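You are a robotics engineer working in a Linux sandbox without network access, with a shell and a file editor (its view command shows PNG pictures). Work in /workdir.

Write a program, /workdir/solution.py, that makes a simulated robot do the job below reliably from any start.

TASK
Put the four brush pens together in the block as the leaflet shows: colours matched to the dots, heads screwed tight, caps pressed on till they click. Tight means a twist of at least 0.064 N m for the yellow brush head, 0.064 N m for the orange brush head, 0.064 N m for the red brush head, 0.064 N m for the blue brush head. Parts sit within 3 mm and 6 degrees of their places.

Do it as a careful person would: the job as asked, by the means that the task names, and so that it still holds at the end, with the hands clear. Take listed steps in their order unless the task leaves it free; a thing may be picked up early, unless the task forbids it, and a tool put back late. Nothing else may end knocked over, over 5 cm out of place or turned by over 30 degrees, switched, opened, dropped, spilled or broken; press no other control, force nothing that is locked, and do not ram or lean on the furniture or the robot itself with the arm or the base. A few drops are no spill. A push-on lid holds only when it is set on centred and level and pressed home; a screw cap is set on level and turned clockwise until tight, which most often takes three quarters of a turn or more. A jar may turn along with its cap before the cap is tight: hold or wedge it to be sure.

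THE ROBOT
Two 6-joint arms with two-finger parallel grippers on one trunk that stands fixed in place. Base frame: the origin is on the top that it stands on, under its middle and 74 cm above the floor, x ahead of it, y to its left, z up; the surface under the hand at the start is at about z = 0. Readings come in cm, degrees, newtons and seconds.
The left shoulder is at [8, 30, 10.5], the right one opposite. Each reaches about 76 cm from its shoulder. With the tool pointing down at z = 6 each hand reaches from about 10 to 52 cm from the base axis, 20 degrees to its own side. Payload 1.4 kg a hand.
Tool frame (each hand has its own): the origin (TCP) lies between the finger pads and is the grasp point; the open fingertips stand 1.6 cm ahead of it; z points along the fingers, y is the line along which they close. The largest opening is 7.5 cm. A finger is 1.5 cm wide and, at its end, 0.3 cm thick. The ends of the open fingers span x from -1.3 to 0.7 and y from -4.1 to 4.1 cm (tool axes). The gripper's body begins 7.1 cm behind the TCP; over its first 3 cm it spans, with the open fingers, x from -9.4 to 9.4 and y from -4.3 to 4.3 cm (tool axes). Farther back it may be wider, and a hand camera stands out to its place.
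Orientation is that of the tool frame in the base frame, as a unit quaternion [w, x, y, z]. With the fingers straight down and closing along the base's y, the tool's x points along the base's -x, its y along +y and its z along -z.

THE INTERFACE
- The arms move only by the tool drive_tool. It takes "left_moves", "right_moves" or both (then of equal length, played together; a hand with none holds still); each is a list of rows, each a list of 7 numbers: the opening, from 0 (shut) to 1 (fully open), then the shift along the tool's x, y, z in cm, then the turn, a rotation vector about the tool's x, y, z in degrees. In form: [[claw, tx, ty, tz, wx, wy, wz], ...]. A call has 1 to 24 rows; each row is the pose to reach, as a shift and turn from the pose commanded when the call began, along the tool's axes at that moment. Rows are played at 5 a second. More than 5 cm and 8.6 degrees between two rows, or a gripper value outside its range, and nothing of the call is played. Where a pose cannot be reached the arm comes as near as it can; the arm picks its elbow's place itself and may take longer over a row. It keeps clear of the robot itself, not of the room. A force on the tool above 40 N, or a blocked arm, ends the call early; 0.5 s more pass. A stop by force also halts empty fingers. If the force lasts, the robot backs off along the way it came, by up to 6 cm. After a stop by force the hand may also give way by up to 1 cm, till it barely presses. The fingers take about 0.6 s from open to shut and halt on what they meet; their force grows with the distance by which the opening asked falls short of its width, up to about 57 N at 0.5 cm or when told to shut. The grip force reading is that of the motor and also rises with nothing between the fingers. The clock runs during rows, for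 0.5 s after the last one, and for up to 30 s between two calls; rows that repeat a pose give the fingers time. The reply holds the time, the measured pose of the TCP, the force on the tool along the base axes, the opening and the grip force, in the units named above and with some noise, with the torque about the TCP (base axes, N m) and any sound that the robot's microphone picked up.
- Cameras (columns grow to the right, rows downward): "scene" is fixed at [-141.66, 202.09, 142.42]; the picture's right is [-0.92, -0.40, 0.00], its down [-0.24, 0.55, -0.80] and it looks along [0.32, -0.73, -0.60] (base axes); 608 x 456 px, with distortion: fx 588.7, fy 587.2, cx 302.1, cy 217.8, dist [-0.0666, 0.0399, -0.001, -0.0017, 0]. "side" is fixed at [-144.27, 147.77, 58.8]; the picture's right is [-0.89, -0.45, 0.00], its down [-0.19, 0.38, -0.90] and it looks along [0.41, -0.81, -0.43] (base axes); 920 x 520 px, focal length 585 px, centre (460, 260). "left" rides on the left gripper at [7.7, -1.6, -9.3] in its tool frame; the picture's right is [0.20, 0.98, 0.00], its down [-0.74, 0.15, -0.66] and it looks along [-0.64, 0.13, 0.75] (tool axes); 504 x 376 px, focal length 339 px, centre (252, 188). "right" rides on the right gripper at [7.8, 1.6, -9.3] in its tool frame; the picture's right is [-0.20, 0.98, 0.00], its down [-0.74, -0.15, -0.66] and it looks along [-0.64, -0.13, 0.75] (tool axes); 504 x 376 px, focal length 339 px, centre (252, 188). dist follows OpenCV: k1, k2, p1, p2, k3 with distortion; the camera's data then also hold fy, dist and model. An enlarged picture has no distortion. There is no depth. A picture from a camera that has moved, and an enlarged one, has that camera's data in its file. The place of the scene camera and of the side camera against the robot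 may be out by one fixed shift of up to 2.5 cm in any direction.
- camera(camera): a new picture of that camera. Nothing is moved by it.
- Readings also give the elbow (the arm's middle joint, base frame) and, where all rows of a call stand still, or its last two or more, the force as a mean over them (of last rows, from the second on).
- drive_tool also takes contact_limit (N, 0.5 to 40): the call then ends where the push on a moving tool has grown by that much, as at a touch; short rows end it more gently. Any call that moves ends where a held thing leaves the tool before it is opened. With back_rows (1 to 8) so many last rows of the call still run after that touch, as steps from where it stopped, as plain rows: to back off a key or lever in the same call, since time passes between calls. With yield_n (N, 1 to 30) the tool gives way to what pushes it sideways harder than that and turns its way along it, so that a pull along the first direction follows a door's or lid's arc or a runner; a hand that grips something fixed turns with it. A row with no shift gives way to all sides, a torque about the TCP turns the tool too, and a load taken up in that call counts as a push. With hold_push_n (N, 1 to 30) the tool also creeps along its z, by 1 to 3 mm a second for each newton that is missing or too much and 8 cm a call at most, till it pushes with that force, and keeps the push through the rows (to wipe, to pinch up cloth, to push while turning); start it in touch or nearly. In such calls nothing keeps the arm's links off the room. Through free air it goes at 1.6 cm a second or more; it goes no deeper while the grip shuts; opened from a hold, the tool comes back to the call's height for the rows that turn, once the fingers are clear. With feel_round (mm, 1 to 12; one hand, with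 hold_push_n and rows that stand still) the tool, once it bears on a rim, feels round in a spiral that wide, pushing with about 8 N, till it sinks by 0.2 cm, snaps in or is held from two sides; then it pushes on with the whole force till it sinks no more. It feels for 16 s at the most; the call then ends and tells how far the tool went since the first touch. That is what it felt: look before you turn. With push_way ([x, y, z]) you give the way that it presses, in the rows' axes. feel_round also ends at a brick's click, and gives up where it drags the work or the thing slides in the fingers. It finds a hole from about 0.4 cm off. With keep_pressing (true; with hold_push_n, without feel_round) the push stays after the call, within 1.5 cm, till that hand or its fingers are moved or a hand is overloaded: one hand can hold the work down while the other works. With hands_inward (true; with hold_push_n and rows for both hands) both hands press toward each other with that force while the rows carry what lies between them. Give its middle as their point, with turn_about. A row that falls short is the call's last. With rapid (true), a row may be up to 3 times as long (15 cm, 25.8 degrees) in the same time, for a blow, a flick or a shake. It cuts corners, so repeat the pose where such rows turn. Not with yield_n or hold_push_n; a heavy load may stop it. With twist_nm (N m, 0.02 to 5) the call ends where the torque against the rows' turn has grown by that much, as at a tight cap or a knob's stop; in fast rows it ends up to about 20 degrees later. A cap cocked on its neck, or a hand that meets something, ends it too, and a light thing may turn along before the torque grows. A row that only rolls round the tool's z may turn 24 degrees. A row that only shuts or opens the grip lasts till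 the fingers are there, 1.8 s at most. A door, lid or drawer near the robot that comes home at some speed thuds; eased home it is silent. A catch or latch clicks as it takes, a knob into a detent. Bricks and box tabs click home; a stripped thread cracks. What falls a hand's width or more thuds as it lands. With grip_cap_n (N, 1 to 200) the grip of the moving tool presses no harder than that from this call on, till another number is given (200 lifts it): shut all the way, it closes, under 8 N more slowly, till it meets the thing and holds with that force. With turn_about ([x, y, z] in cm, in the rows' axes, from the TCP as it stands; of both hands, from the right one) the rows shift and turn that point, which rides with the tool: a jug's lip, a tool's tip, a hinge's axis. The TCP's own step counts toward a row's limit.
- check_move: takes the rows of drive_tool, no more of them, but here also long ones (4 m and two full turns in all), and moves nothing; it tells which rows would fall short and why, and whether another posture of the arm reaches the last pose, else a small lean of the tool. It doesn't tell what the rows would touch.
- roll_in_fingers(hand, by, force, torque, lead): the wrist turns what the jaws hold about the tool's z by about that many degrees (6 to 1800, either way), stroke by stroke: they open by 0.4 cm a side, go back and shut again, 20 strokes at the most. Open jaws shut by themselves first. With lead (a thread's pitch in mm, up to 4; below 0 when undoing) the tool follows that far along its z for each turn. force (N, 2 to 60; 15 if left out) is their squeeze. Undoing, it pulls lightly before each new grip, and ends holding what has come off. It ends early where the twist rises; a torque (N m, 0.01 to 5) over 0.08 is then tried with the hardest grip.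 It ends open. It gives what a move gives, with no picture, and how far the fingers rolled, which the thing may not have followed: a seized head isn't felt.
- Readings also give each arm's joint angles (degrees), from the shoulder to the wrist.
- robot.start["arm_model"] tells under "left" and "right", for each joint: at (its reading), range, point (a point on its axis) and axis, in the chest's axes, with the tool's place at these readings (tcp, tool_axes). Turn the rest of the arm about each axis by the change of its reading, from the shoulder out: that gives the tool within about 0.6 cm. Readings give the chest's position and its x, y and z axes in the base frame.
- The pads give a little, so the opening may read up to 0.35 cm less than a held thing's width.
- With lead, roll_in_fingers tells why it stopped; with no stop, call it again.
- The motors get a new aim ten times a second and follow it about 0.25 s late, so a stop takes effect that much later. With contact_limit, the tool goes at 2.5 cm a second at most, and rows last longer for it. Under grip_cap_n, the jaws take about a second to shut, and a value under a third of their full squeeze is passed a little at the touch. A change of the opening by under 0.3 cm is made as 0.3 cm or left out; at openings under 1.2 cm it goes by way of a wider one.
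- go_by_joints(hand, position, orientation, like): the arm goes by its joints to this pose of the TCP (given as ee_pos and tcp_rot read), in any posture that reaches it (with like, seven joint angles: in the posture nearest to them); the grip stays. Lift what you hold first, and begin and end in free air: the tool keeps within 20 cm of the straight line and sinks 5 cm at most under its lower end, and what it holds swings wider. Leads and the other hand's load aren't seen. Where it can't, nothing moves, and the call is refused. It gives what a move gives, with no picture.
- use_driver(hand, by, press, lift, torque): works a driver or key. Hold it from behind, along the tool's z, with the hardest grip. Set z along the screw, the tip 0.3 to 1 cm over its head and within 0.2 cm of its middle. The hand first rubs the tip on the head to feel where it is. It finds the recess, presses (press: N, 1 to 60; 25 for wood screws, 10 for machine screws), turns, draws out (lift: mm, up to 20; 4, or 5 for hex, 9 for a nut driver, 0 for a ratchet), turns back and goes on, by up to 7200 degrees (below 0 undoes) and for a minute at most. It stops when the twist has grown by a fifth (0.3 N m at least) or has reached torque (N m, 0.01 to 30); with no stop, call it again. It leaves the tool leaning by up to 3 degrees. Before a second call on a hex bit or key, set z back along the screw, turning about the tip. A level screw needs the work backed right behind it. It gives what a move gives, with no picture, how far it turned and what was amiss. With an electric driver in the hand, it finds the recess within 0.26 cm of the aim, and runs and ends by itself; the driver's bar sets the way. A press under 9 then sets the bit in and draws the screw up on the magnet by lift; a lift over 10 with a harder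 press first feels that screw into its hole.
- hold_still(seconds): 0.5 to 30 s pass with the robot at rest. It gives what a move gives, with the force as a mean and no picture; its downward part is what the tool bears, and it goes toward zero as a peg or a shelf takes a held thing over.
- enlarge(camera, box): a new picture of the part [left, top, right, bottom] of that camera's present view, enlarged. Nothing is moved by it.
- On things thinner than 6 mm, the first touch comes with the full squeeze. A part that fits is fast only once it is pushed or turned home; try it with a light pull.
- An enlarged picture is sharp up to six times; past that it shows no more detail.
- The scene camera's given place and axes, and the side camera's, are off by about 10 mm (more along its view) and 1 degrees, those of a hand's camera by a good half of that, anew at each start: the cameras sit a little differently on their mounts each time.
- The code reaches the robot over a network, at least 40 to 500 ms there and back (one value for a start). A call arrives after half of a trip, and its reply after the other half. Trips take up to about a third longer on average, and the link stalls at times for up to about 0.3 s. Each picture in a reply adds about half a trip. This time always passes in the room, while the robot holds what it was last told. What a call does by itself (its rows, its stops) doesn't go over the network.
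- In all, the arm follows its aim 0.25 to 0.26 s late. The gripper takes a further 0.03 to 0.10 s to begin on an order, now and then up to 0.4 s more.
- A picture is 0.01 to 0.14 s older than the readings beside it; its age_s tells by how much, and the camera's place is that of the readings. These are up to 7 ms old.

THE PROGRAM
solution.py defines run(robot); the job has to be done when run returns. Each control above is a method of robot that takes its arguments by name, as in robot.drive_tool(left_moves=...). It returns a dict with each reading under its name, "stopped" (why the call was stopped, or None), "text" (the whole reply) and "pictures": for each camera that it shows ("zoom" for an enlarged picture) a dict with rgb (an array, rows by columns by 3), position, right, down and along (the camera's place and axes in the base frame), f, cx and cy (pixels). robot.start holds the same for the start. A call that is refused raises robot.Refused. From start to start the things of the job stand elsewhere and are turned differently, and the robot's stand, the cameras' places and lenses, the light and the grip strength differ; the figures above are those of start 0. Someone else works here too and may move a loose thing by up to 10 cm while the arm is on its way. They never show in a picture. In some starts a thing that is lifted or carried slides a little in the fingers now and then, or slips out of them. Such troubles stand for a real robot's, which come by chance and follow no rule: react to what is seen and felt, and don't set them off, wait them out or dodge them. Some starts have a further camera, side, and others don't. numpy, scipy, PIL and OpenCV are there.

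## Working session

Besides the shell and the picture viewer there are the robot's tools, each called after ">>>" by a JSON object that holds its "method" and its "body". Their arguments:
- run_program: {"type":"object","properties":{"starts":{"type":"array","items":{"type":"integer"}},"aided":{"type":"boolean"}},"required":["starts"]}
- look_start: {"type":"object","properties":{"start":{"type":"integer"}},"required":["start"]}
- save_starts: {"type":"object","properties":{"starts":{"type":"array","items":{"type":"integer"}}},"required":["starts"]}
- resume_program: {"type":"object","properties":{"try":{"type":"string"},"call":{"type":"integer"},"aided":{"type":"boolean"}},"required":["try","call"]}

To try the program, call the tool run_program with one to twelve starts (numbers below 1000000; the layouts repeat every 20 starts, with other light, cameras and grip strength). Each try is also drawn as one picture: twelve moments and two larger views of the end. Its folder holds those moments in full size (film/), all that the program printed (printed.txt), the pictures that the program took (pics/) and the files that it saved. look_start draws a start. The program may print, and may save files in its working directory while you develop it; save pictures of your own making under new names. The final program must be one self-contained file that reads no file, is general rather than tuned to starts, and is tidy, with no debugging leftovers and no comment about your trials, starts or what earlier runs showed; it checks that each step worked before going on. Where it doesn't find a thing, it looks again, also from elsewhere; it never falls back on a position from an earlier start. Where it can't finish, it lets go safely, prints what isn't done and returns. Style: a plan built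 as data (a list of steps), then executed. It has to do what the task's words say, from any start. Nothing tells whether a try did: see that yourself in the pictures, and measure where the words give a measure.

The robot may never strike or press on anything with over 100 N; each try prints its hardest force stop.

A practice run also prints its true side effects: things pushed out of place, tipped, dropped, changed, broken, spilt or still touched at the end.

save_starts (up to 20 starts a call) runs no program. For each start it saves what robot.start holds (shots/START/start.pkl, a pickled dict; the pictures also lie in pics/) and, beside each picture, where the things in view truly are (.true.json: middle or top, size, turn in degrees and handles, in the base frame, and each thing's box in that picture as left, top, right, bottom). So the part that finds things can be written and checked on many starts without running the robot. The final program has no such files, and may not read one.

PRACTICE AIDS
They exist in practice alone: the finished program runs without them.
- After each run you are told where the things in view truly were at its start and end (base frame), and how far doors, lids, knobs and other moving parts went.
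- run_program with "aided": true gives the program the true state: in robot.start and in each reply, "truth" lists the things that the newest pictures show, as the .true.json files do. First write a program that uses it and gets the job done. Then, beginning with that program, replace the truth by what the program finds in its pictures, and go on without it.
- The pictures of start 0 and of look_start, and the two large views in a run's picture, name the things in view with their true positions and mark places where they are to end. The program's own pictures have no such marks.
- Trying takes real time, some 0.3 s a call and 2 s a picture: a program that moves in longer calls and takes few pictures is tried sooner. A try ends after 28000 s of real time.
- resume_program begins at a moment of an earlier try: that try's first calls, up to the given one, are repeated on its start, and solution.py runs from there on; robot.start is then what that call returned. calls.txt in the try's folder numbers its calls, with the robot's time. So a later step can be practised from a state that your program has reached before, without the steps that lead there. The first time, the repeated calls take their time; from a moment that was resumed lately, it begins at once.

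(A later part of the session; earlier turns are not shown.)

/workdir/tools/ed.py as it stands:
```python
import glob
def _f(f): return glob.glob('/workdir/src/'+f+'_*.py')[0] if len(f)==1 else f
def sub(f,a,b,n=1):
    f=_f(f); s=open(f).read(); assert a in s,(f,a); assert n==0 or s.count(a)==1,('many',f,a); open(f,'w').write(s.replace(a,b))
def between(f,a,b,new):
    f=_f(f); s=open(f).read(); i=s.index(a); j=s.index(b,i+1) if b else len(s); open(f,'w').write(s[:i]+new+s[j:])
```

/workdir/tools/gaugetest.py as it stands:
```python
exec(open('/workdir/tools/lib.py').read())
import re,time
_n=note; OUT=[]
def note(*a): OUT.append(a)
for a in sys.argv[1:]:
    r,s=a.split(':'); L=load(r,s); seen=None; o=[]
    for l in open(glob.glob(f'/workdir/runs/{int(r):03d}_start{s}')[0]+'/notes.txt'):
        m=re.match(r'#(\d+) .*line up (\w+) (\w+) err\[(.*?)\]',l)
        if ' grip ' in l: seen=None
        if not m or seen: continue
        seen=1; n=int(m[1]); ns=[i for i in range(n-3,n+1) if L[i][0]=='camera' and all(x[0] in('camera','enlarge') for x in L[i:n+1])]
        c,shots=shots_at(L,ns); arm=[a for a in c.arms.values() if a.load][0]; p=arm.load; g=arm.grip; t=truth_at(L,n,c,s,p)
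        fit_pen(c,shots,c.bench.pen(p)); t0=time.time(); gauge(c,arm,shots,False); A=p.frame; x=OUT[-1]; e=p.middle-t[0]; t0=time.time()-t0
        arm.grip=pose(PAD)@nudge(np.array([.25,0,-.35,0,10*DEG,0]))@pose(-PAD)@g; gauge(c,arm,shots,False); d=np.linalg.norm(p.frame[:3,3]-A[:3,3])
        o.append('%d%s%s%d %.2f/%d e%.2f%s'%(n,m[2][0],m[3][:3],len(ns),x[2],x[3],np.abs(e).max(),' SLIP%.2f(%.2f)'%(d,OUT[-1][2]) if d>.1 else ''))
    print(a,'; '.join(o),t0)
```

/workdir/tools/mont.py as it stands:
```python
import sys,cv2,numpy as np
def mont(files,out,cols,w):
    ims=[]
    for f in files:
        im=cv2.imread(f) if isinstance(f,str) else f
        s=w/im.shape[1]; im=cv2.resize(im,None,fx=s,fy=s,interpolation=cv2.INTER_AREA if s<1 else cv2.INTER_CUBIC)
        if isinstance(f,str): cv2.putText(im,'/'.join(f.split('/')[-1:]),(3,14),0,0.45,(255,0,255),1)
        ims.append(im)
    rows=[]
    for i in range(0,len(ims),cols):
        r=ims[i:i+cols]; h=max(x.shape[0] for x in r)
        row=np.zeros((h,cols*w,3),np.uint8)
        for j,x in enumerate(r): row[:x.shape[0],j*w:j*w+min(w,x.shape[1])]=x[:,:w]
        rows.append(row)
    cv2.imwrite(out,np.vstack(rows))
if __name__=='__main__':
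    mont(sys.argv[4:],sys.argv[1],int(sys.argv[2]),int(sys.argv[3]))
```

```bash
cd /workdir && sed -n 110,200p src/g_*.py && cat src/c_*.py
```

```text
        self.travel(arm, q[0])
        arm.glide(tool, speed=4.0)

    def random_views(self, arm, point, distance, elevation, count):
        """Joints, and the camera's places, that show a point above the fingers from all sides within the ranges."""
        def angles(low, high):
            return self.rng.uniform(low, high, count) * DEG

        up = np.arcsin(self.rng.uniform(*np.sin(np.array(elevation) * DEG), count))
        axes = about(2, angles(-180, 180)) @ about(1, np.pi / 2 + up) @ about(2, angles(-180, 180))
        eyes = point - axes[:, :, 2] * self.rng.uniform(*distance, (count, 1))
        tools = pose(eyes, axes @ about(0, -angles(7, 16)) @ about(1, angles(-9, 9))) @ inv(arm.model.unpack()[1])
        some = np.flatnonzero(arm.model.rough_room(tools) > 3 * DEG)
        q, room = arm.model.joints(tools[some])
        return q[room > 3 * DEG], eyes[some][room > 3 * DEG]

    def viewpoint(self, arm, point, distance, elevation, cost=None, must_see=None, skip=(), avoid=None):
        """The cheapest joints that show a point to the arm's camera from within the ranges, or None.

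        The other arm is taken to have the joints to avoid; without them it may have to give way.
        """
        q, eyes = self.random_views(arm, point, distance, elevation, 10000)
        others, other_radii = self.other(arm).balls(avoid)
        body = np.r_[:N_HAND, -N_LINK:0]
        fine, hidden = np.ones(len(q), bool), np.zeros(len(q), bool)
        for target in [point] if must_see is None else must_see:
            hidden |= balls_block(target, eyes, others[0, body], 1.1 * other_radii[body])
            for solid in self.bench.obstacles(skip):
                if solid.distance(target) > 0.05:
                    fine &= ~solid.blocks(target, eyes)
        fine &= ~hidden | (avoid is None)
        q, eyes, hidden, second_best = q[fine], eyes[fine], hidden[fine], None
        order = np.argsort(np.abs(q - arm.q).max(1) + (cost(q, unit(point - eyes)) if cost else 0) + 50 * hidden)
        for first in range(0, len(order), 150):
            some = order[first:first + 150]
            some = some[self.clearance(arm, q[some], MAX_OPEN, alone=True) > (2.0 if len(arm.model.views) > 3 else 3.5)]
            if len(some) and second_best is None and avoid is None:
                second_best = q[some[0]]
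            for centres in others:
                some = some[ball_gaps(*arm.balls(q[some], MAX_OPEN), centres, other_radii) > 3.2]
            if len(some):
                return q[some[0]]
        return second_best

    def look_at(self, arms, point, distance, elevation, **wishes):
        """A picture of a point by the first of the arms that can take it, or None."""
        for arm in arms:
            q = self.viewpoint(arm, point, distance, elevation, **wishes) if arm.load is None else None
            if q is not None:
                arm.opening = arm.width = MAX_OPEN if self.clearance(arm, arm.q[None], MAX_OPEN)[0] > 0.5 else arm.opening
                self.travel(arm, q)
                if arm.opening < MAX_OPEN:
                    arm.set_opening(MAX_OPEN)
                return self.look(arm)
        return None

    def snap(self, arm):
        picture = self.robot.camera(camera=arm.hand)["pictures"][arm.hand]
        arm.q = solve(arm.hand, camera_pose(picture) @ inv(arm.model.mount))[0]
        tint = mat_colour(picture["rgb"]) if len(arm.tints) < 10 else None
        if tint is not None:
            arm.tints.append(MAT_TINT / tint / (MAT_TINT / tint).mean())
        shot = Shot(picture, np.median(arm.tints or [np.ones(3)], 0), arm.tool @ arm.model.unpack()[1])
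        shot.covers, shot.arm = arm.bodies() + self.other(arm).bodies(), arm
        return shot

    def enlarge(self, shot, point, size):
        """A closer picture of a thing of some size, from a camera that has not moved since the shot."""
        pixel = shot.project(point)
        half = shot.size * max(size * shot.f / np.linalg.norm(point - shot.camera[:3, 3]) / shot.size[1], 0.36) / 2
        if half[0] > 0.4 * shot.size[0] or not shot.shows(pixel):
            return shot
        corner = np.clip(pixel - half, 0, shot.size - 2 * half)
        box_ = [int(value) for value in (*corner, *(corner + 2 * half))]
        picture = self.robot.enlarge(camera=shot.arm.hand, box=box_)["pictures"]["zoom"]
        near = Shot(picture, shot.gain, shot.camera)
        near.covers, near.arm = shot.covers, shot.arm
        return near

    def look(self, arm, shot=None):
        """Takes a picture, measures its pose on the bench and learns from that."""
        shot, bench, tool = shot or self.snap(arm), self.bench, arm.tool
        if bench.frame is None:
            return shot
        pivot = tool[:3, 3]
        doubt = arm.model.doubt(arm.q, arm.sense, shot.camera, pivot)
        parts = [(part.pieces, part.frame) for part in bench.parts.values() if part.frame is not None]
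        block = [piece.moved(inv(bench.frame) @ bench.block) for piece in BLOCK]
        fit = Fit([shot], FURNITURE + block, bench.frame, doubt, pivot, parts)
        block_in_doubt = fit.match < 0.75 and arm.model.fingers is not None
        if block_in_doubt:


# ------------------------------------------------------------------ pictures
# Things are drawn as convex pieces, whose outlines are matched to the pictures' edges.

COLOURS = ("yellow", "orange", "red", "blue")
MATERIALS = COLOURS + ("paint", "mat", "wood", "grey", "white", "black", "hole")
NEUTRAL = np.isin(MATERIALS, ("grey", "white"))
PLAIN_EDGE = 0.15
MAT_TINT = np.array([62.0, 88.0, 81.0])


def ramp(value, zero, one):
    return np.clip((value - zero) / (one - zero), 0, 1)


def band(value, a, b, c, d):
    return np.minimum(ramp(value, a, b), ramp(value, d, c))


def hue_saturation_value(rgb):
    hsv = cv2.cvtColor(np.ascontiguousarray(rgb, np.float32), cv2.COLOR_RGB2HSV)
    return (hsv[..., 0] + 60) % 360 - 60, hsv[..., 1], hsv[..., 2]


def mat_colour(rgb):
    """The median colour of the green mat in a raw picture, or None."""
    rgb = cv2.GaussianBlur(rgb, (0, 0), 1.5)[::3, ::3] / 255
    h, s, v = hue_saturation_value(rgb)
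    green = (h > 110) & (h < 200) & (s > 0.16) & (v > 0.16)
    return np.median(rgb[green], 0) if green.sum() > 400 else None


def material_maps(rgb):
    """For each pixel, how well its colour suits each material (0 to 1)."""
    h, s, v = hue_saturation_value(cv2.GaussianBlur(rgb, (0, 0), 0.7))
    lit = ramp(v, 0.05, 0.12)
    plain = ramp(s - 0.008 / (v + 0.01), 0.25, 0.17)
    mat = band(h, 95, 130, 190, 205) * band(s, 0.1, 0.18, 0.6, 0.7) * ramp(v, 0.02, 0.06)
    plain = plain * (1 - mat)
    paints = [
        band(h, 36, 40, 60, 68) * ramp(s + 0.015 * np.clip(h - 42, 0, 10), 0.52, 0.64) * lit,
        band(h, 8, 13, 27, 33) * ramp(s + 0.015 * np.clip(27 - h, -4, 8), 0.6, 0.72) * lit,
        band(h, -25, -15, 6, 11) * ramp(s, 0.38, 0.52) * lit,
        band(h, 203, 212, 240, 250) * ramp(s, 0.3, 0.45) * lit]
    return np.stack(paints + [
        np.max(paints, 0),
        mat,
        band(h, 14, 22, 46, 60) * band(s, 0.06, 0.14, 0.6, 0.72) * ramp(v * s, 0.035, 0.07),
        plain * ramp(v, -0.1, 0.2),
        plain * ramp(v, 0.1, 0.45),
        plain * ramp(v, 0.5, 0.36),
        ramp(v / (ndimage.maximum_filter(v, 25) + 0.01), 0.9, 0.55)], -1).astype(np.float16)


class Shot:
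    """A hand camera's picture. Its pose is first the expected one and then the measured one."""

    def __init__(self, picture, gain, camera):
        self.rgb = (picture["rgb"] * (gain / 255)).astype(np.float32)
        self.maps = material_maps(self.rgb)
        self.light = np.log(cv2.GaussianBlur(self.rgb.mean(2), (0, 0), 1.0) + 0.08)
        self.f, self.centre = picture["f"], np.array([picture["cx"], picture["cy"]]) - 0.5
        self.size = np.array(self.rgb.shape[1::-1])
        self.camera, self.gain, self.covers, self.arm = camera, gain, [], None

    def project(self, points):
        seen = apply(inv(self.camera), points)
        return seen[..., :2] / np.maximum(seen[..., 2:], 1e-3) * self.f + self.centre

    def rays(self, pixels):
        flat = (np.asarray(pixels, float) - self.centre) / self.f
        return np.concatenate([flat, np.ones_like(flat[..., :1])], -1) @ self.camera[:3, :3].T

    def on_level(self, pixels, height):
        rays, eye = self.rays(pixels), self.camera[:3, 3]
        return eye + rays * ((height - eye[2]) / np.minimum(rays[..., 2:], -1e-3))

    def shows(self, pixels, margin=3):
        return ((pixels > margin) & (pixels < self.size - 1 - margin)).all(-1)

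    def suits(self, pixels, material):
        cell = np.clip((pixels + 0.5).astype(int), 0, self.size - 1)
        return self.maps[cell[..., 1], cell[..., 0], material].astype(np.float32)

    def bounds(self, pixels, normals, material):
        """How much it looks as if a material ended between the pixels less and plus the normals."""
        inside, outside = (np.clip((pixels + s * normals + 0.5).astype(int), 0, self.size - 1) for s in (-1, 1))
        inner, outer = (self.maps[at[..., 1], at[..., 0], material].astype(np.float32) for at in (inside, outside))
        apart = 1 - 0.85 * outer
        if NEUTRAL[material].any():
            step = self.light[inside[..., 1], inside[..., 0]] - self.light[outside[..., 1], outside[..., 0]]
            apart = np.maximum(apart, 0.8 * NEUTRAL[material] * ramp(np.abs(step), 0.05, 0.4))
        return inner * apart

    def flow(self, points, pivot):
        """How the points' pixels move with a shift and a turn about the pivot: (n, 2, 6)."""
        seen = apply(inv(self.camera), points)
        lens = np.zeros((len(points), 2, 3))
        lens[:, 0, 0] = lens[:, 1, 1] = 1
        lens[:, :, 2] = -seen[:, :2] / seen[:, 2:]
        shift = (lens * (self.f / seen[:, 2])[:, None, None]) @ self.camera[:3, :3].T
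        return np.concatenate([shift, np.cross((points - pivot)[:, None], shift)], 2)


def camera_pose(picture):
    u, _, v = np.linalg.svd(np.stack([picture["right"], picture["down"], picture["along"]], 1))
    return pose(picture["position"], u @ v)


class Piece:
    """A convex piece of one material. One that has a facing is flat and seen from that side only."""

    def __init__(self, corners, material, facing=None, weight=1.0):
        self.corners, self.material = np.asarray(corners, float), MATERIALS.index(material)
        self.facing, self.weight = facing, weight
        if facing is None:
            self.planes = np.unique(ConvexHull(self.corners).equations.round(5), axis=0)

    def moved(self, frame):
        facing = None if self.facing is None else frame[:3, :3] @ self.facing
        return Piece(apply(frame, self.corners), MATERIALS[self.material], facing, self.weight)

    def entry(self, frame, eye, points):
        """Where (0 at the eye, 1 at the point) each line of sight enters the piece; inf if it misses."""
        back = inv(frame)
        start, ends = apply(back, eye), apply(back, points)
        middle = (self.corners.min(0) + self.corners.max(0)) / 2
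        radius = np.linalg.norm(self.corners - middle, axis=1).max()
        near = np.linalg.norm(np.cross(unit(ends - start), middle - start), axis=1) < radius
        out = np.full(len(points), np.inf)
        if near.any():
            slope = (ends[near] - start) @ self.planes[:, :3].T + 1e-12
            t = -(self.planes[:, :3] @ start + self.planes[:, 3]) / slope
            first, last = np.where(slope < 0, t, 0).max(1), np.where(slope > 0, t, np.inf).min(1)
            out[near] = np.where(first < last, first, np.inf)
        return out


def first_hit(eye, points, bodies):
    """The nearest entry of each line of sight into the bodies, and the material there."""
    nearest, material = np.full(len(points), np.inf), np.full(len(points), -1)
    for pieces, frame in bodies:
        for piece in pieces:
            if piece.facing is None:
                entry = piece.entry(frame, eye, points)
                material[entry < nearest] = piece.material
                nearest = np.minimum(nearest, entry)
    return nearest, material


class Outline:
    """Points along the visible outlines of a body's pieces, with their outward normals in the picture."""

    def __init__(self, shot, pieces, frame, others=(), spacing=4.0, margin=3.0):
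        eye, rows = shot.camera[:3, 3], [np.zeros((0, 8))]
        for index, piece in enumerate(pieces):
            corners = apply(frame, piece.corners)
            corners = corners[(corners - eye) @ shot.camera[:3, 2] > 1.0]
            if len(corners) < 3 or not piece.weight:
                continue
            if piece.facing is not None and (frame[:3, :3] @ piece.facing) @ unit(eye - corners.mean(0)) < 0.1:
                continue
            pixels = shot.project(corners)
            ring = cv2.convexHull(pixels.astype(np.float32), returnPoints=False)[:, 0]
            after = np.roll(ring, -1)
            sides = pixels[after] - pixels[ring]
            ends = np.concatenate([[0], np.cumsum(np.linalg.norm(sides, axis=1))])
            marks = np.arange(spacing / 2, ends[-1], spacing)
            side = np.searchsorted(ends, marks, "right") - 1
            t = (marks - ends[side]) / (ends[side + 1] - ends[side])
            depth = (corners - eye) @ shot.camera[:3, 2]
            a, b = ring[side], after[side]
            t = t * depth[a] / (t * depth[a] + (1 - t) * depth[b])
            rows.append(np.column_stack([corners[a] + t[:, None] * (corners[b] - corners[a]),
                                         unit(sides[side, ::-1] * [1, -1]),
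                                         np.tile([piece.material, piece.weight, index], (len(t), 1))]))
        rows = np.vstack(rows)
        self.whole = len(rows)
        rows = rows[shot.shows(shot.project(rows[:, :3]))]
        points, pixels = rows[:, :3], shot.project(rows[:, :3])
        depth = ((points - eye) @ shot.camera[:3, 2])[:, None]
        beside = [eye + shot.rays(pixels + s * margin * rows[:, 3:5]) * depth for s in (1, -1)]
        slack = 1 - 0.12 / np.linalg.norm(points - eye, axis=1)
        others = list(others) + shot.covers
        outside, behind = first_hit(eye, beside[0], others + [(pieces, frame)])
        keep = (first_hit(eye, points, [(pieces, frame)])[0] > slack) & (first_hit(eye, beside[1], others)[0] > slack)
        keep &= (behind != rows[:, 5]) & ((outside > slack) | (first_hit(eye, beside[0], others)[0] > slack))
        rows = rows[keep]
        self.points, self.pixels, self.normals = rows[:, :3], pixels[keep], rows[:, 3:5]
        self.material, self.weight, self.piece = rows[:, 5].astype(int), rows[:, 6], rows[:, 7].astype(int)

    def __len__(self):
        return len(self.points)


def edge_offsets(shot, outline, reach):
    """The three likeliest edges along each normal: their offsets in pixels and their strengths.

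    Any edge has a strength of up to PLAIN_EDGE, one where the right material ends of up to 1.
    """
    steps = np.arange(-reach - 5, reach + 5.01, 0.5)
    at = (outline.pixels[:, None] + steps[:, None] * outline.normals[:, None]).astype(np.float32)
    along = (outline.normals[:, None, ::-1] * [1, -1]).astype(np.float32)
    rgb = sum(cv2.remap(shot.rgb, at + s * along, None, cv2.INTER_LINEAR, borderMode=cv2.BORDER_REPLICATE)
              for s in (-1.2, 0, 1.2)) / 3
    slope = np.linalg.norm(ndimage.gaussian_filter1d(rgb, 1.3, axis=1, order=1), axis=2) * 2
    suits = ndimage.uniform_filter1d(shot.suits(at, outline.material[:, None]), 7, axis=1)
    light = ndimage.uniform_filter1d(rgb.mean(2), 5, axis=1) + 0.03
    inner, outer = np.roll(suits, 6, 1), np.roll(suits, -5, 1)
    step = np.log(np.roll(light, -5, 1) / np.roll(light, 5, 1))
    black, hole = (outline.material[:, None] == MATERIALS.index(name) for name in ("black", "hole"))
    stands_out = ramp(np.where(NEUTRAL[outline.material, None], 0.7 * np.abs(step), step * (black | hole)), 0.05, 0.36)
    contrast = slope / (light + 0.1)
    strength = np.maximum(np.where(hole, stands_out, inner * np.maximum(1 - 0.75 * outer, stands_out)), PLAIN_EDGE)
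    strength *= contrast / (contrast + 0.06)
    before, after = np.roll(slope, 1, 1), np.roll(slope, -1, 1)
    strength *= (slope >= before) & (slope > after) & (np.abs(steps) <= reach) & shot.shows(at, 1)
    exact = steps + 0.25 * (before - after) / np.minimum(before + after - 2 * slope, -1e-6)
    best = np.argsort(-strength, 1)[:, :3]
    return np.clip(np.take_along_axis(exact, best, 1), -99, 99), np.take_along_axis(strength, best, 1)


class Fit:
    """The pose of a body that best suits some pictures, near a guess.

    spread (6 x k) holds the ways in which the guess may be wrong, as shifts and turns about the pivot.
    """

    def __init__(self, shots, pieces, guess, spread, pivot=None, others=(), spacing=4.0, search=True):
        self.shots, self.pieces, self.guess, self.others, self.spacing = shots, pieces, guess, others, spacing
        self.spread = np.diag(spread) if np.ndim(spread) == 1 else spread
        self.pivot = guess[:3, 3] if pivot is None else pivot
        self.error = np.zeros(self.spread.shape[1])
        if search:
            self.search()
        for reach, scales in ((7, (4.0, 3.0, 2.0, 1.5, 1.0)), (3, (1.0, 0.8, 0.7, 0.7))):
            self.refine(reach, scales)

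    @property
    def frame(self):
        return pose(self.pivot) @ nudge(self.spread @ self.error) @ pose(-self.pivot) @ self.guess

    def outlines(self, spacing):
        pivot = self.pivot + (self.spread @ self.error)[:3]
        found = [(shot, Outline(shot, self.pieces, self.frame, self.others, spacing)) for shot in self.shots]
        return [(shot, line, shot.flow(line.points, pivot)) for shot, line in found if len(line)]

    def search(self):
        """Tries many poses for the one whose outline has its own materials just inside it."""
        rng, size = np.random.default_rng(0), len(self.error)
        for width in (1.0, 0.3):
            views = self.outlines(1.5 * self.spacing)
            if not views:
                return
            swing = max(np.median(np.linalg.norm(flow @ self.spread, axis=(1, 2))) for _, _, flow in views)
            if swing * width < 3:
                return
            tries = rng.normal(size=(1500, size)) * width * rng.uniform(0.3, 1.5, (1500, 1))
            for round_ in range(7):
                gap = max(2.0, min(6.0, swing * width / 3) * 0.8 ** round_)
                score = np.hstack([self.contrast(*view, tries, gap) for view in views]).mean(1)
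                score -= 0.004 * ((self.error + tries) ** 2).sum(1)
                elite = tries[np.argsort(-score)[:30]]
                noise = rng.normal(size=(500, 30)) @ (elite - elite.mean(0)) / np.sqrt(30)
                noise = noise * rng.uniform(0.1, 1, (500, 1)) + rng.normal(size=(500, size)) / swing
                tries = np.vstack([elite, elite[rng.integers(0, 15, 500)] + noise])
            self.error = self.error + elite[0]

    def contrast(self, shot, line, flow, tries, gap):
        some = slice(None, None, 1 + len(line) // 250)
        moved = line.pixels[some] + (tries @ (flow[some] @ self.spread).reshape(-1, tries.shape[1]).T).reshape(
            len(tries), -1, 2)
        return shot.bounds(moved, gap * line.normals[some], line.material[some])

    def refine(self, reach, scales):
        views = self.outlines(self.spacing)
        if not views:
            self.information, self.count = np.zeros((6, 6)), 0
            self.match = self.quality = self.seen = 0.0
            return
        offsets, strength = (np.vstack(part) for part in zip(*[edge_offsets(s, line, reach) for s, line, _ in views]))
        across = np.vstack([np.einsum("ni,nij->nj", line.normals, flow) for _, line, flow in views])
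        trust = np.concatenate([line.weight for _, line, _ in views])
        slope, start = across @ self.spread, self.error
        for scale in scales:
            miss = offsets - (slope @ (self.error - start))[:, None]
            vote = strength * np.exp(-0.5 * (miss / scale) ** 2)
            total = vote.sum(1) + 1e-9
            weight = trust * total / (total + 0.25) * total.clip(0, 0.5) * 2 / max(scale, 1.0) ** 2
            pull = slope.T @ (weight * (vote * miss).sum(1) / total) - self.error
            self.error = self.error + np.linalg.solve(slope.T @ (weight[:, None] * slope) + np.eye(len(start)), pull)
        self.information = across.T @ (weight[:, None] * across)
        self.count = int((total > PLAIN_EDGE).sum())
        self.match, self.quality = self.count / len(total), float(total.sum() / (len(total) + 20))
        self.seen = max(len(line) / line.whole for _, line, _ in views)
        self.views, self.votes, self.miss = views, total, (vote * miss).sum(1) / total
```

```bash
cd /workdir && sed -n 196,280p src/g_*.py && cat gaugetest.py && cat blocktest.py && cat lib.py && cat ed.py; ls runs | tail -30; df -h /workdir | tail -1
```

```text
        parts = [(part.pieces, part.frame) for part in bench.parts.values() if part.frame is not None]
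        block = [piece.moved(inv(bench.frame) @ bench.block) for piece in BLOCK]
        fit = Fit([shot], FURNITURE + block, bench.frame, doubt, pivot, parts)
        block_in_doubt = fit.match < 0.75 and arm.model.fingers is not None
        if block_in_doubt:
            note("poor look", arm.hand, fit.match, fit.count)
            fit = Fit([shot], FURNITURE, bench.frame, doubt, pivot, parts + [(BLOCK, bench.block)])
        if fit.count > 60 and fit.match > 0.45:
            correction = bench.frame @ inv(fit.frame)
            shot.camera = correction @ shot.camera
            shot.covers = arm.bodies(correction @ tool) + self.other(arm).bodies()
            arm.model.add(arm.q, arm.sense, shot.camera, pivot, fit.information)
            read_dots(shot, bench)
        if block_in_doubt and follow_block(shot, bench):
            raise Trouble("the block has been moved")
        return shot

    def find_bench(self):
        for x, y, distance in ((33, 3, 38), (33, -6, 34), (33, 12, 34), (28, 0, 30), (38, 0, 30), (33, 3, 42)):
            for arm in self.nearest_first(np.array([x, y, 0])):
                shot = self.look_at([arm], np.array([x, y, 4.0]), (distance - 4, distance + 4), (45, 75),
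                                    cost=lambda q, sight: -3 * sight[:, 0], avoid=self.other(arm).q[None])
                self.bench.frame = self.bench.block = None if shot is None else find_block(shot)
                if self.bench.frame is not None:
                    return self.look(arm, shot)
                self.retire(arm)
        raise Trouble("the block is nowhere to be seen")

    def survey(self, arm):
        """Looks over the arm's half of the bench from varied postures, which also calibrates the arm."""
        def novelty(q, sight):
            known = np.array([view[0] for view in arm.model.views] + [arm.q])
            return -1.5 * np.minimum(np.linalg.norm(q[:, None] - known, axis=2).min(1), 1.2)

        shots = []
        for x, y, near, low in ((0, 3, 24, 45), (2, 20, 28, 45), (-3, 33, 28, 55), (9, 30, 24, 60), (8, 26, 22, 30),
                                (-5, 14, 24, 55), (0, 2, 18, 55), (0, -3, 18, 25), (0, 0, 18, 25)):
            point = apply(self.bench.frame, (x, y * SIDE[arm.hand], 3))
            shot = self.look_at([arm], point, (near, near + 8), (low, low + 30), cost=novelty, must_see=[],
                                avoid=self.other(arm).q[None])
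            if shot is not None and len(arm.model.views) > 1:
                recognise(shot, self.bench)
                shots = shots[-4:] + [shot]
        if len(arm.model.views) < 5:
            raise Trouble(f"the {arm.hand} camera does not make out the bench")
        self.find_fingers(arm, shots)
        self.retire(arm)

    def find_fingers(self, arm, shots):
        """Measures how the camera sits on the hand from the fingers in its pictures."""
        mount = arm.model.unpack()[1]
        for shot in shots:
            shot.camera, shot.covers = mount, []
        pieces = [piece.moved(frame) for pieces, frame in arm.bodies(np.eye(4)) for piece in pieces]
        fit = Fit(shots, pieces, np.eye(4), np.r_[[0.3] * 3, [0.05 * DEG] * 2, 0.5 * DEG], spacing=3.0)
        if fit.match > 0.5:
            arm.model.fingers = inv(fit.frame) @ mount
            arm.model.update()

    def search(self, wanted, near=None):
        """Looks over the table, nearest places first, till the wanted parts are found."""
        bench = self.bench
        spots = apply(bench.frame, [(x, y, 2.0) for x in np.arange(-30, 33, 2.0) for y in np.arange(-60, 71, 2.0)])
        spots = spots[gaps(spots, 0.0, bench.obstacles()) > 0.7]
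        spots = spots[np.min([np.linalg.norm(spots - arm_root(hand), axis=1) for hand in HANDS], 0) < 62]
        order = np.maximum(-bench.inside_mat(spots), 0) if near is None else np.linalg.norm(spots - near, axis=1)
        times_seen = np.zeros(len(spots))
        for _ in range(30):
            if all(part.frame is not None for part in wanted):
                return
            spot = spots[(order + 14 * times_seen).argmin()]
            close = np.linalg.norm(spots - spot, axis=1)
            point = np.average(spots[close < 10], 0, 0.2 ** times_seen[close < 10])
            shot = self.look_at(self.nearest_first(spot), point, (22, 36), (40, 90), must_see=[spot],
                                cost=lambda q, sight: 4 * sight[:, 2] + self.rng.uniform(0, 1, len(q)))
            times_seen[close < 3] += 1
            if shot is not None:
                recognise(shot, bench)
                times_seen += in_sight(shot, spots, bench.bodies(), 30) & (
                    np.linalg.norm(spots - shot.camera[:3, 3], axis=1) < 42)
        lost = [part.name for part in wanted if part.frame is None]
        if lost:
            raise Trouble("not found: " + ", ".join(lost))
007_start0
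007_start1
007_start7
008_start0
008_start13
009_start1
009_start14
009_start6
010_start1
011_start1
012_start1
012_start14
012_start6
013_start1
014_start1
015_start1
016_start0
016_start5
016_start6
016_start7
017_start22
017_start23
017_start24
017_start28
017_start29
017_start31
017_start32
017_start35
017_start36
017_start39
/dev/vda        252G  4.2G   77G   6% /cat: gaugetest.py: No such file or directory
```

```bash
cd /workdir && ls . tools; cd tools && cat gaugetest.py blocktest.py lib.py ed.py held.py
```

```text
.:
b.sh
exp
n.sh
pics
runs
shots
solution.py
src
start0
tools
view

tools:
blockmoves.py
blocktest.py
calls.py
cartstat.py
ed.py
errfit.py
feelstat.py
fingerfit.py
firstfeel.py
gaugetest.py
geo.py
geofit.py
headstat.py
held.py
lib.py
looks.py
mont.py
partfit.py
pics.py
plantest.py
replay.py
summ.py
tr.py
exec(open('/workdir/tools/lib.py').read())
import re,time
_n=note; OUT=[]
def note(*a): OUT.append(a)
for a in sys.argv[1:]:
    r,s=a.split(':'); L=load(r,s); seen=None; o=[]
    for l in open(glob.glob(f'/workdir/runs/{int(r):03d}_start{s}')[0]+'/notes.txt'):
        m=re.match(r'#(\d+) .*line up (\w+) (\w+) err\[(.*?)\]',l)
        if ' grip ' in l: seen=None
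        if not m or seen: continue
        seen=1; n=int(m[1]); ns=[i for i in range(n-3,n+1) if L[i][0]=='camera' and all(x[0] in('camera','enlarge') for x in L[i:n+1])]
        c,shots=shots_at(L,ns); arm=[a for a in c.arms.values() if a.load][0]; p=arm.load; g=arm.grip; t=truth_at(L,n,c,s,p)
        fit_pen(c,shots,c.bench.pen(p)); t0=time.time(); gauge(c,arm,shots,False); A=p.frame; x=OUT[-1]; e=p.middle-t[0]; t0=time.time()-t0
        arm.grip=pose(PAD)@nudge(np.array([.25,0,-.35,0,10*DEG,0]))@pose(-PAD)@g; gauge(c,arm,shots,False); d=np.linalg.norm(p.frame[:3,3]-A[:3,3])
        o.append('%d%s%s%d %.2f/%d e%.2f%s'%(n,m[2][0],m[3][:3],len(ns),x[2],x[3],np.abs(e).max(),' SLIP%.2f(%.2f)'%(d,OUT[-1][2]) if d>.1 else ''))
    print(a,'; '.join(o),t0)
exec(open('/workdir/tools/lib.py').read())
import re
for a in sys.argv[1:]:
    r,s=a.split(':'); L=load(r,s)
    for l in open(glob.glob(f'/workdir/runs/{int(r):03d}_start{s}')[0]+'/notes.txt'):
        m=re.match(r'#(\d+) .*poor look (\w+) (\S+) (\d+)',l)
        if not m or int(m[4])<60: continue
        n=int(m[1]); c=cell_at(L,n); arm=c.arms[m[2]]; shot=c.snap(arm); bench=c.bench; pivot=arm.tool[:3,3]
        doubt=arm.model.doubt(arm.q,arm.sense,shot.camera,pivot)
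        parts=[(p.pieces,p.frame) for p in bench.parts.values() if p.frame is not None]
        block=[piece.moved(inv(bench.frame)@bench.block) for piece in BLOCK]
        full=Fit([shot],FURNITURE+block,bench.frame,doubt,pivot,parts)
        fur=Fit([shot],FURNITURE,bench.frame,doubt,pivot,parts+[(BLOCK,bench.block)])
        shot.camera=bench.frame@inv(fur.frame)@shot.camera
        b=Fit([shot],BLOCK,bench.block,np.diag((.6,.6,0,0,0,4*DEG))[:,(0,1,5)],others=parts+[(FURNITURE,bench.frame)])
        print(s,n,'full %.2f %d fur %.2f %d block %.2f %d gain %.2f q %.2f'%(full.match,full.count,fur.match,fur.count,b.match,b.count,(fur.count+b.count)/full.count,(fur.votes.sum()+getattr(b,'votes',np.zeros(1)).sum())/full.votes.sum()),b.error*(.6,.6,4))
import sys,pickle,glob,os,json
sys.path.insert(0,'/workdir/tools')
from mont import mont
exec(open('/workdir/src/a_kin.py').read())
exec(open('/workdir/exp/common.py').read())
def load(run,start='*'):
    p=glob.glob(f'/workdir/runs/{int(run):03d}_start{start}')[0]
    L=[]
    with open(p+'/log.pkl','rb') as f:
        while True:
            try: L.append(pickle.load(f))
            except Exception: break
    return L
def rgb_of(p):
    if 'rgb' not in p: p['rgb']=cv2.imdecode(p['png'],1)
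    return p['rgb']
for _f in sorted(glob.glob('/workdir/src/[b-z]_*.py')): exec(compile(open(_f).read(),_f,'exec'))
def draw(shot,fits=(),scale=1,lines=()):
    im=cv2.resize((np.clip(shot.rgb,0,1)[:,:,::-1]**.8*255).astype(np.uint8),None,fx=scale,fy=scale,interpolation=cv2.INTER_CUBIC)
    def dot(p,c): cv2.circle(im,tuple(int(round(((x+.5)*scale-.5)*8)) for x in p),6,c,-1,cv2.LINE_AA,3)
    for f in fits:
        i=0
        for s,l,_ in getattr(f,'views',[]):
            if s is shot:
                for p,v in zip(l.pixels,f.votes[i:]): dot(p,(0,255,0) if v>.15 else (255,0,255))
            i+=len(l)
    for l in lines:
        for p in l.pixels: dot(p,(255,255,0))
    return im
def shape_normal(f,model,G,keys,extra=False):
    """normal equations for shape params with the fit's pose marginalised"""
    P0=model(G); A=[]
    if not hasattr(shape_normal,'c') or shape_normal.c[0]!=(dict(G),keys):
        D=[]
        for k in keys:
            P1=model({**G,k:G[k]+1e-5})
            D.append([(b.corners-a.corners)/1e-5 for a,b in zip(P0,P1)])
        shape_normal.c=((dict(G),keys),[np.array(x) for x in zip(*D)])
    D=shape_normal.c[1]; Jp=[];Js=[]
    for s,l,fl in f.views:
        ac=np.einsum('ni,nij->nj',l.normals,fl); X=np.c_[apply(inv(f.frame),l.points),np.ones(len(l))]
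        d=np.zeros((len(l),len(keys),3))
        for i in set(l.piece):
            m=np.flatnonzero(l.piece==i); C=P0[i].corners; pc=np.linalg.norm(X[m,None,:3]-C,axis=2); cc=np.linalg.norm(C[:,None]-C,axis=2)
            a,b=np.divmod((pc[:,:,None]+pc[:,None]-cc).reshape(len(m),-1).argmin(1),len(C)); t=(pc[np.arange(len(m)),a]/(cc[a,b]+1e-9))[:,None]
            d[m]=(D[i][:,a]*(1-t)+D[i][:,b]*t).transpose(1,0,2)@f.frame[:3,:3].T
        J=np.einsum('nkb,nb->nk',d,ac[:,:3])
        if extra:
            u=(l.pixels-s.centre); rad=(u*l.normals).sum(1)
            J=np.c_[J,rad/100,rad*(u**2).sum(1)/s.f**2/100,np.ones(len(l))*(l.material==5),np.ones(len(l))*(l.material==9)]
        Js.append(J); Jp.append(ac@f.spread)
    Js=np.vstack(Js);Jp=np.vstack(Jp); w=f.votes/(f.votes+.25)
    App=Jp.T@(w[:,None]*Jp)+np.eye(Jp.shape[1]); Aps=Jp.T@(w[:,None]*Js); K=np.linalg.solve(App,Aps).T
    return Js.T@(w[:,None]*Js)-K@Aps, Js.T@(w*f.miss)-K@(Jp.T@(w*f.miss)-f.error)
def gain_of(rgbs):
    m=np.median([x for x in map(mat_colour,rgbs) if x is not None],0); g=MAT_TINT/m; return g/g.mean()
NAMES={'barrel':'pen barrel','cartridge':'ink cartridge','head':'brush head','cap':'brush cap'}
def true_frame(t,kind):
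    R=lying_axes((t['yaw']-90)*DEG)@about(1,(t['tilt']-90)*DEG) if t['tilt']>30 else about(2,t['yaw']*DEG)
    return pose(t['centre'],R)@pose([0,0,-LENGTH[kind]/2])
def moves(L,h):
    cmd=reading_pose(L[0][2],h); out=[]
    for i,(n,k,r) in enumerate(L):
        if n=='go_by_joints' and k['hand']==h: w,x,y,z=k['orientation']; cmd=pose(k['position'],Rotation.from_quat([x,y,z,w]).as_matrix())
        if n=='drive_tool' and h+'_moves' in k:
            P=np.array([cmd]+[cmd@nudge(np.array(x[1:])*np.repeat([1,DEG],3)) for x in k[h+'_moves']]); cmd=P[-1]
            out.append((i,solve(h,P)[0],solve(h,reading_pose(r,h))[0],r,k))
            if r['stopped']: cmd=reading_pose(r,h)
    return out
exec(open('/workdir/exp/dev.py').read())
class Fake:
    def __init__(s,L,n):
        s.L,s.n=L,n; s.start=pickle.load(open('/workdir/shots/0/start.pkl','rb'))
    def camera(s,camera,**k):
        r=s.L[s.n][2]; s.n+=1; [rgb_of(p) for p in r['pictures'].values()]; return r
    enlarge=camera
def cell_at(L,n): return put_state(Cell(Fake(L,n)),L[n][2]['state'])
def shots_at(L,ns):
    out=[]
    for n in ns:
        if not(out and n==last+1): c=cell_at(L,n)
        out.append(c.look(c.arms[L[n][1]['camera']])); last=n
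    return c,out
BOARDS=pickle.load(open('/workdir/exp/boards.pkl','rb'))
def truth_at(L,n,c,start,part):
    for i in range(n,0,-1):
        for t in L[i][2].get('truth') or []:
            if t['name']==part.colour+' '+NAMES[part.kind]: return apply(c.bench.frame@inv(BOARDS[int(start)%20]),t['centre']),t
def crop(shot,point,fits=(),half=60,size=360,lines=()):
    k=size/2/half; im=draw(shot,fits,k,lines); u,v=(shot.project(point)+.5)*k
    return cv2.getRectSubPix(im,(size,size),(float(u),float(v)))
import glob
def _f(f): return glob.glob('/workdir/src/'+f+'_*.py')[0] if len(f)==1 else f
def sub(f,a,b,n=1):
    f=_f(f); s=open(f).read(); assert a in s,(f,a); assert n==0 or s.count(a)==1,('many',f,a); open(f,'w').write(s.replace(a,b))
def between(f,a,b,new):
    f=_f(f); s=open(f).read(); i=s.index(a); j=s.index(b,i+1) if b else len(s); open(f,'w').write(s[:i]+new+s[j:])
exec(open('/workdir/tools/lib.py').read())
FITS=[]; _F=Fit
class Fit(_F):
    def __init__(s,*a,**k): super().__init__(*a,**k); FITS.append(s)
ims=[]
for a in sys.argv[1:]:
    r,s,ns=a.split(':'); L=load(r,s); ns=list(map(int,ns.split(','))); c,shots=shots_at(L,ns); arm=[a for a in c.arms.values() if a.load][0]; p=arm.load; B=FITS[-len(ns):]
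    fit_pen(c,shots,c.bench.pen(p)); gauge(c,arm,shots,False); t=truth_at(L,ns[-1],c,s,p); print(a,p.middle-t[0],t[1]['tilt'],[(round(b.match,2),b.count) for b in B])
    f=min(FITS[-4:],key=lambda f:np.abs(f.frame-p.frame).max())
    for sh in shots: ims.append(crop(sh,p.middle,[f]+B,half=int(min(188,.75*(p.length+2)*339/np.linalg.norm(sh.camera[:3,3]-p.middle))),size=376))
mont(ims,'/workdir/view/a.png',4,376)
```

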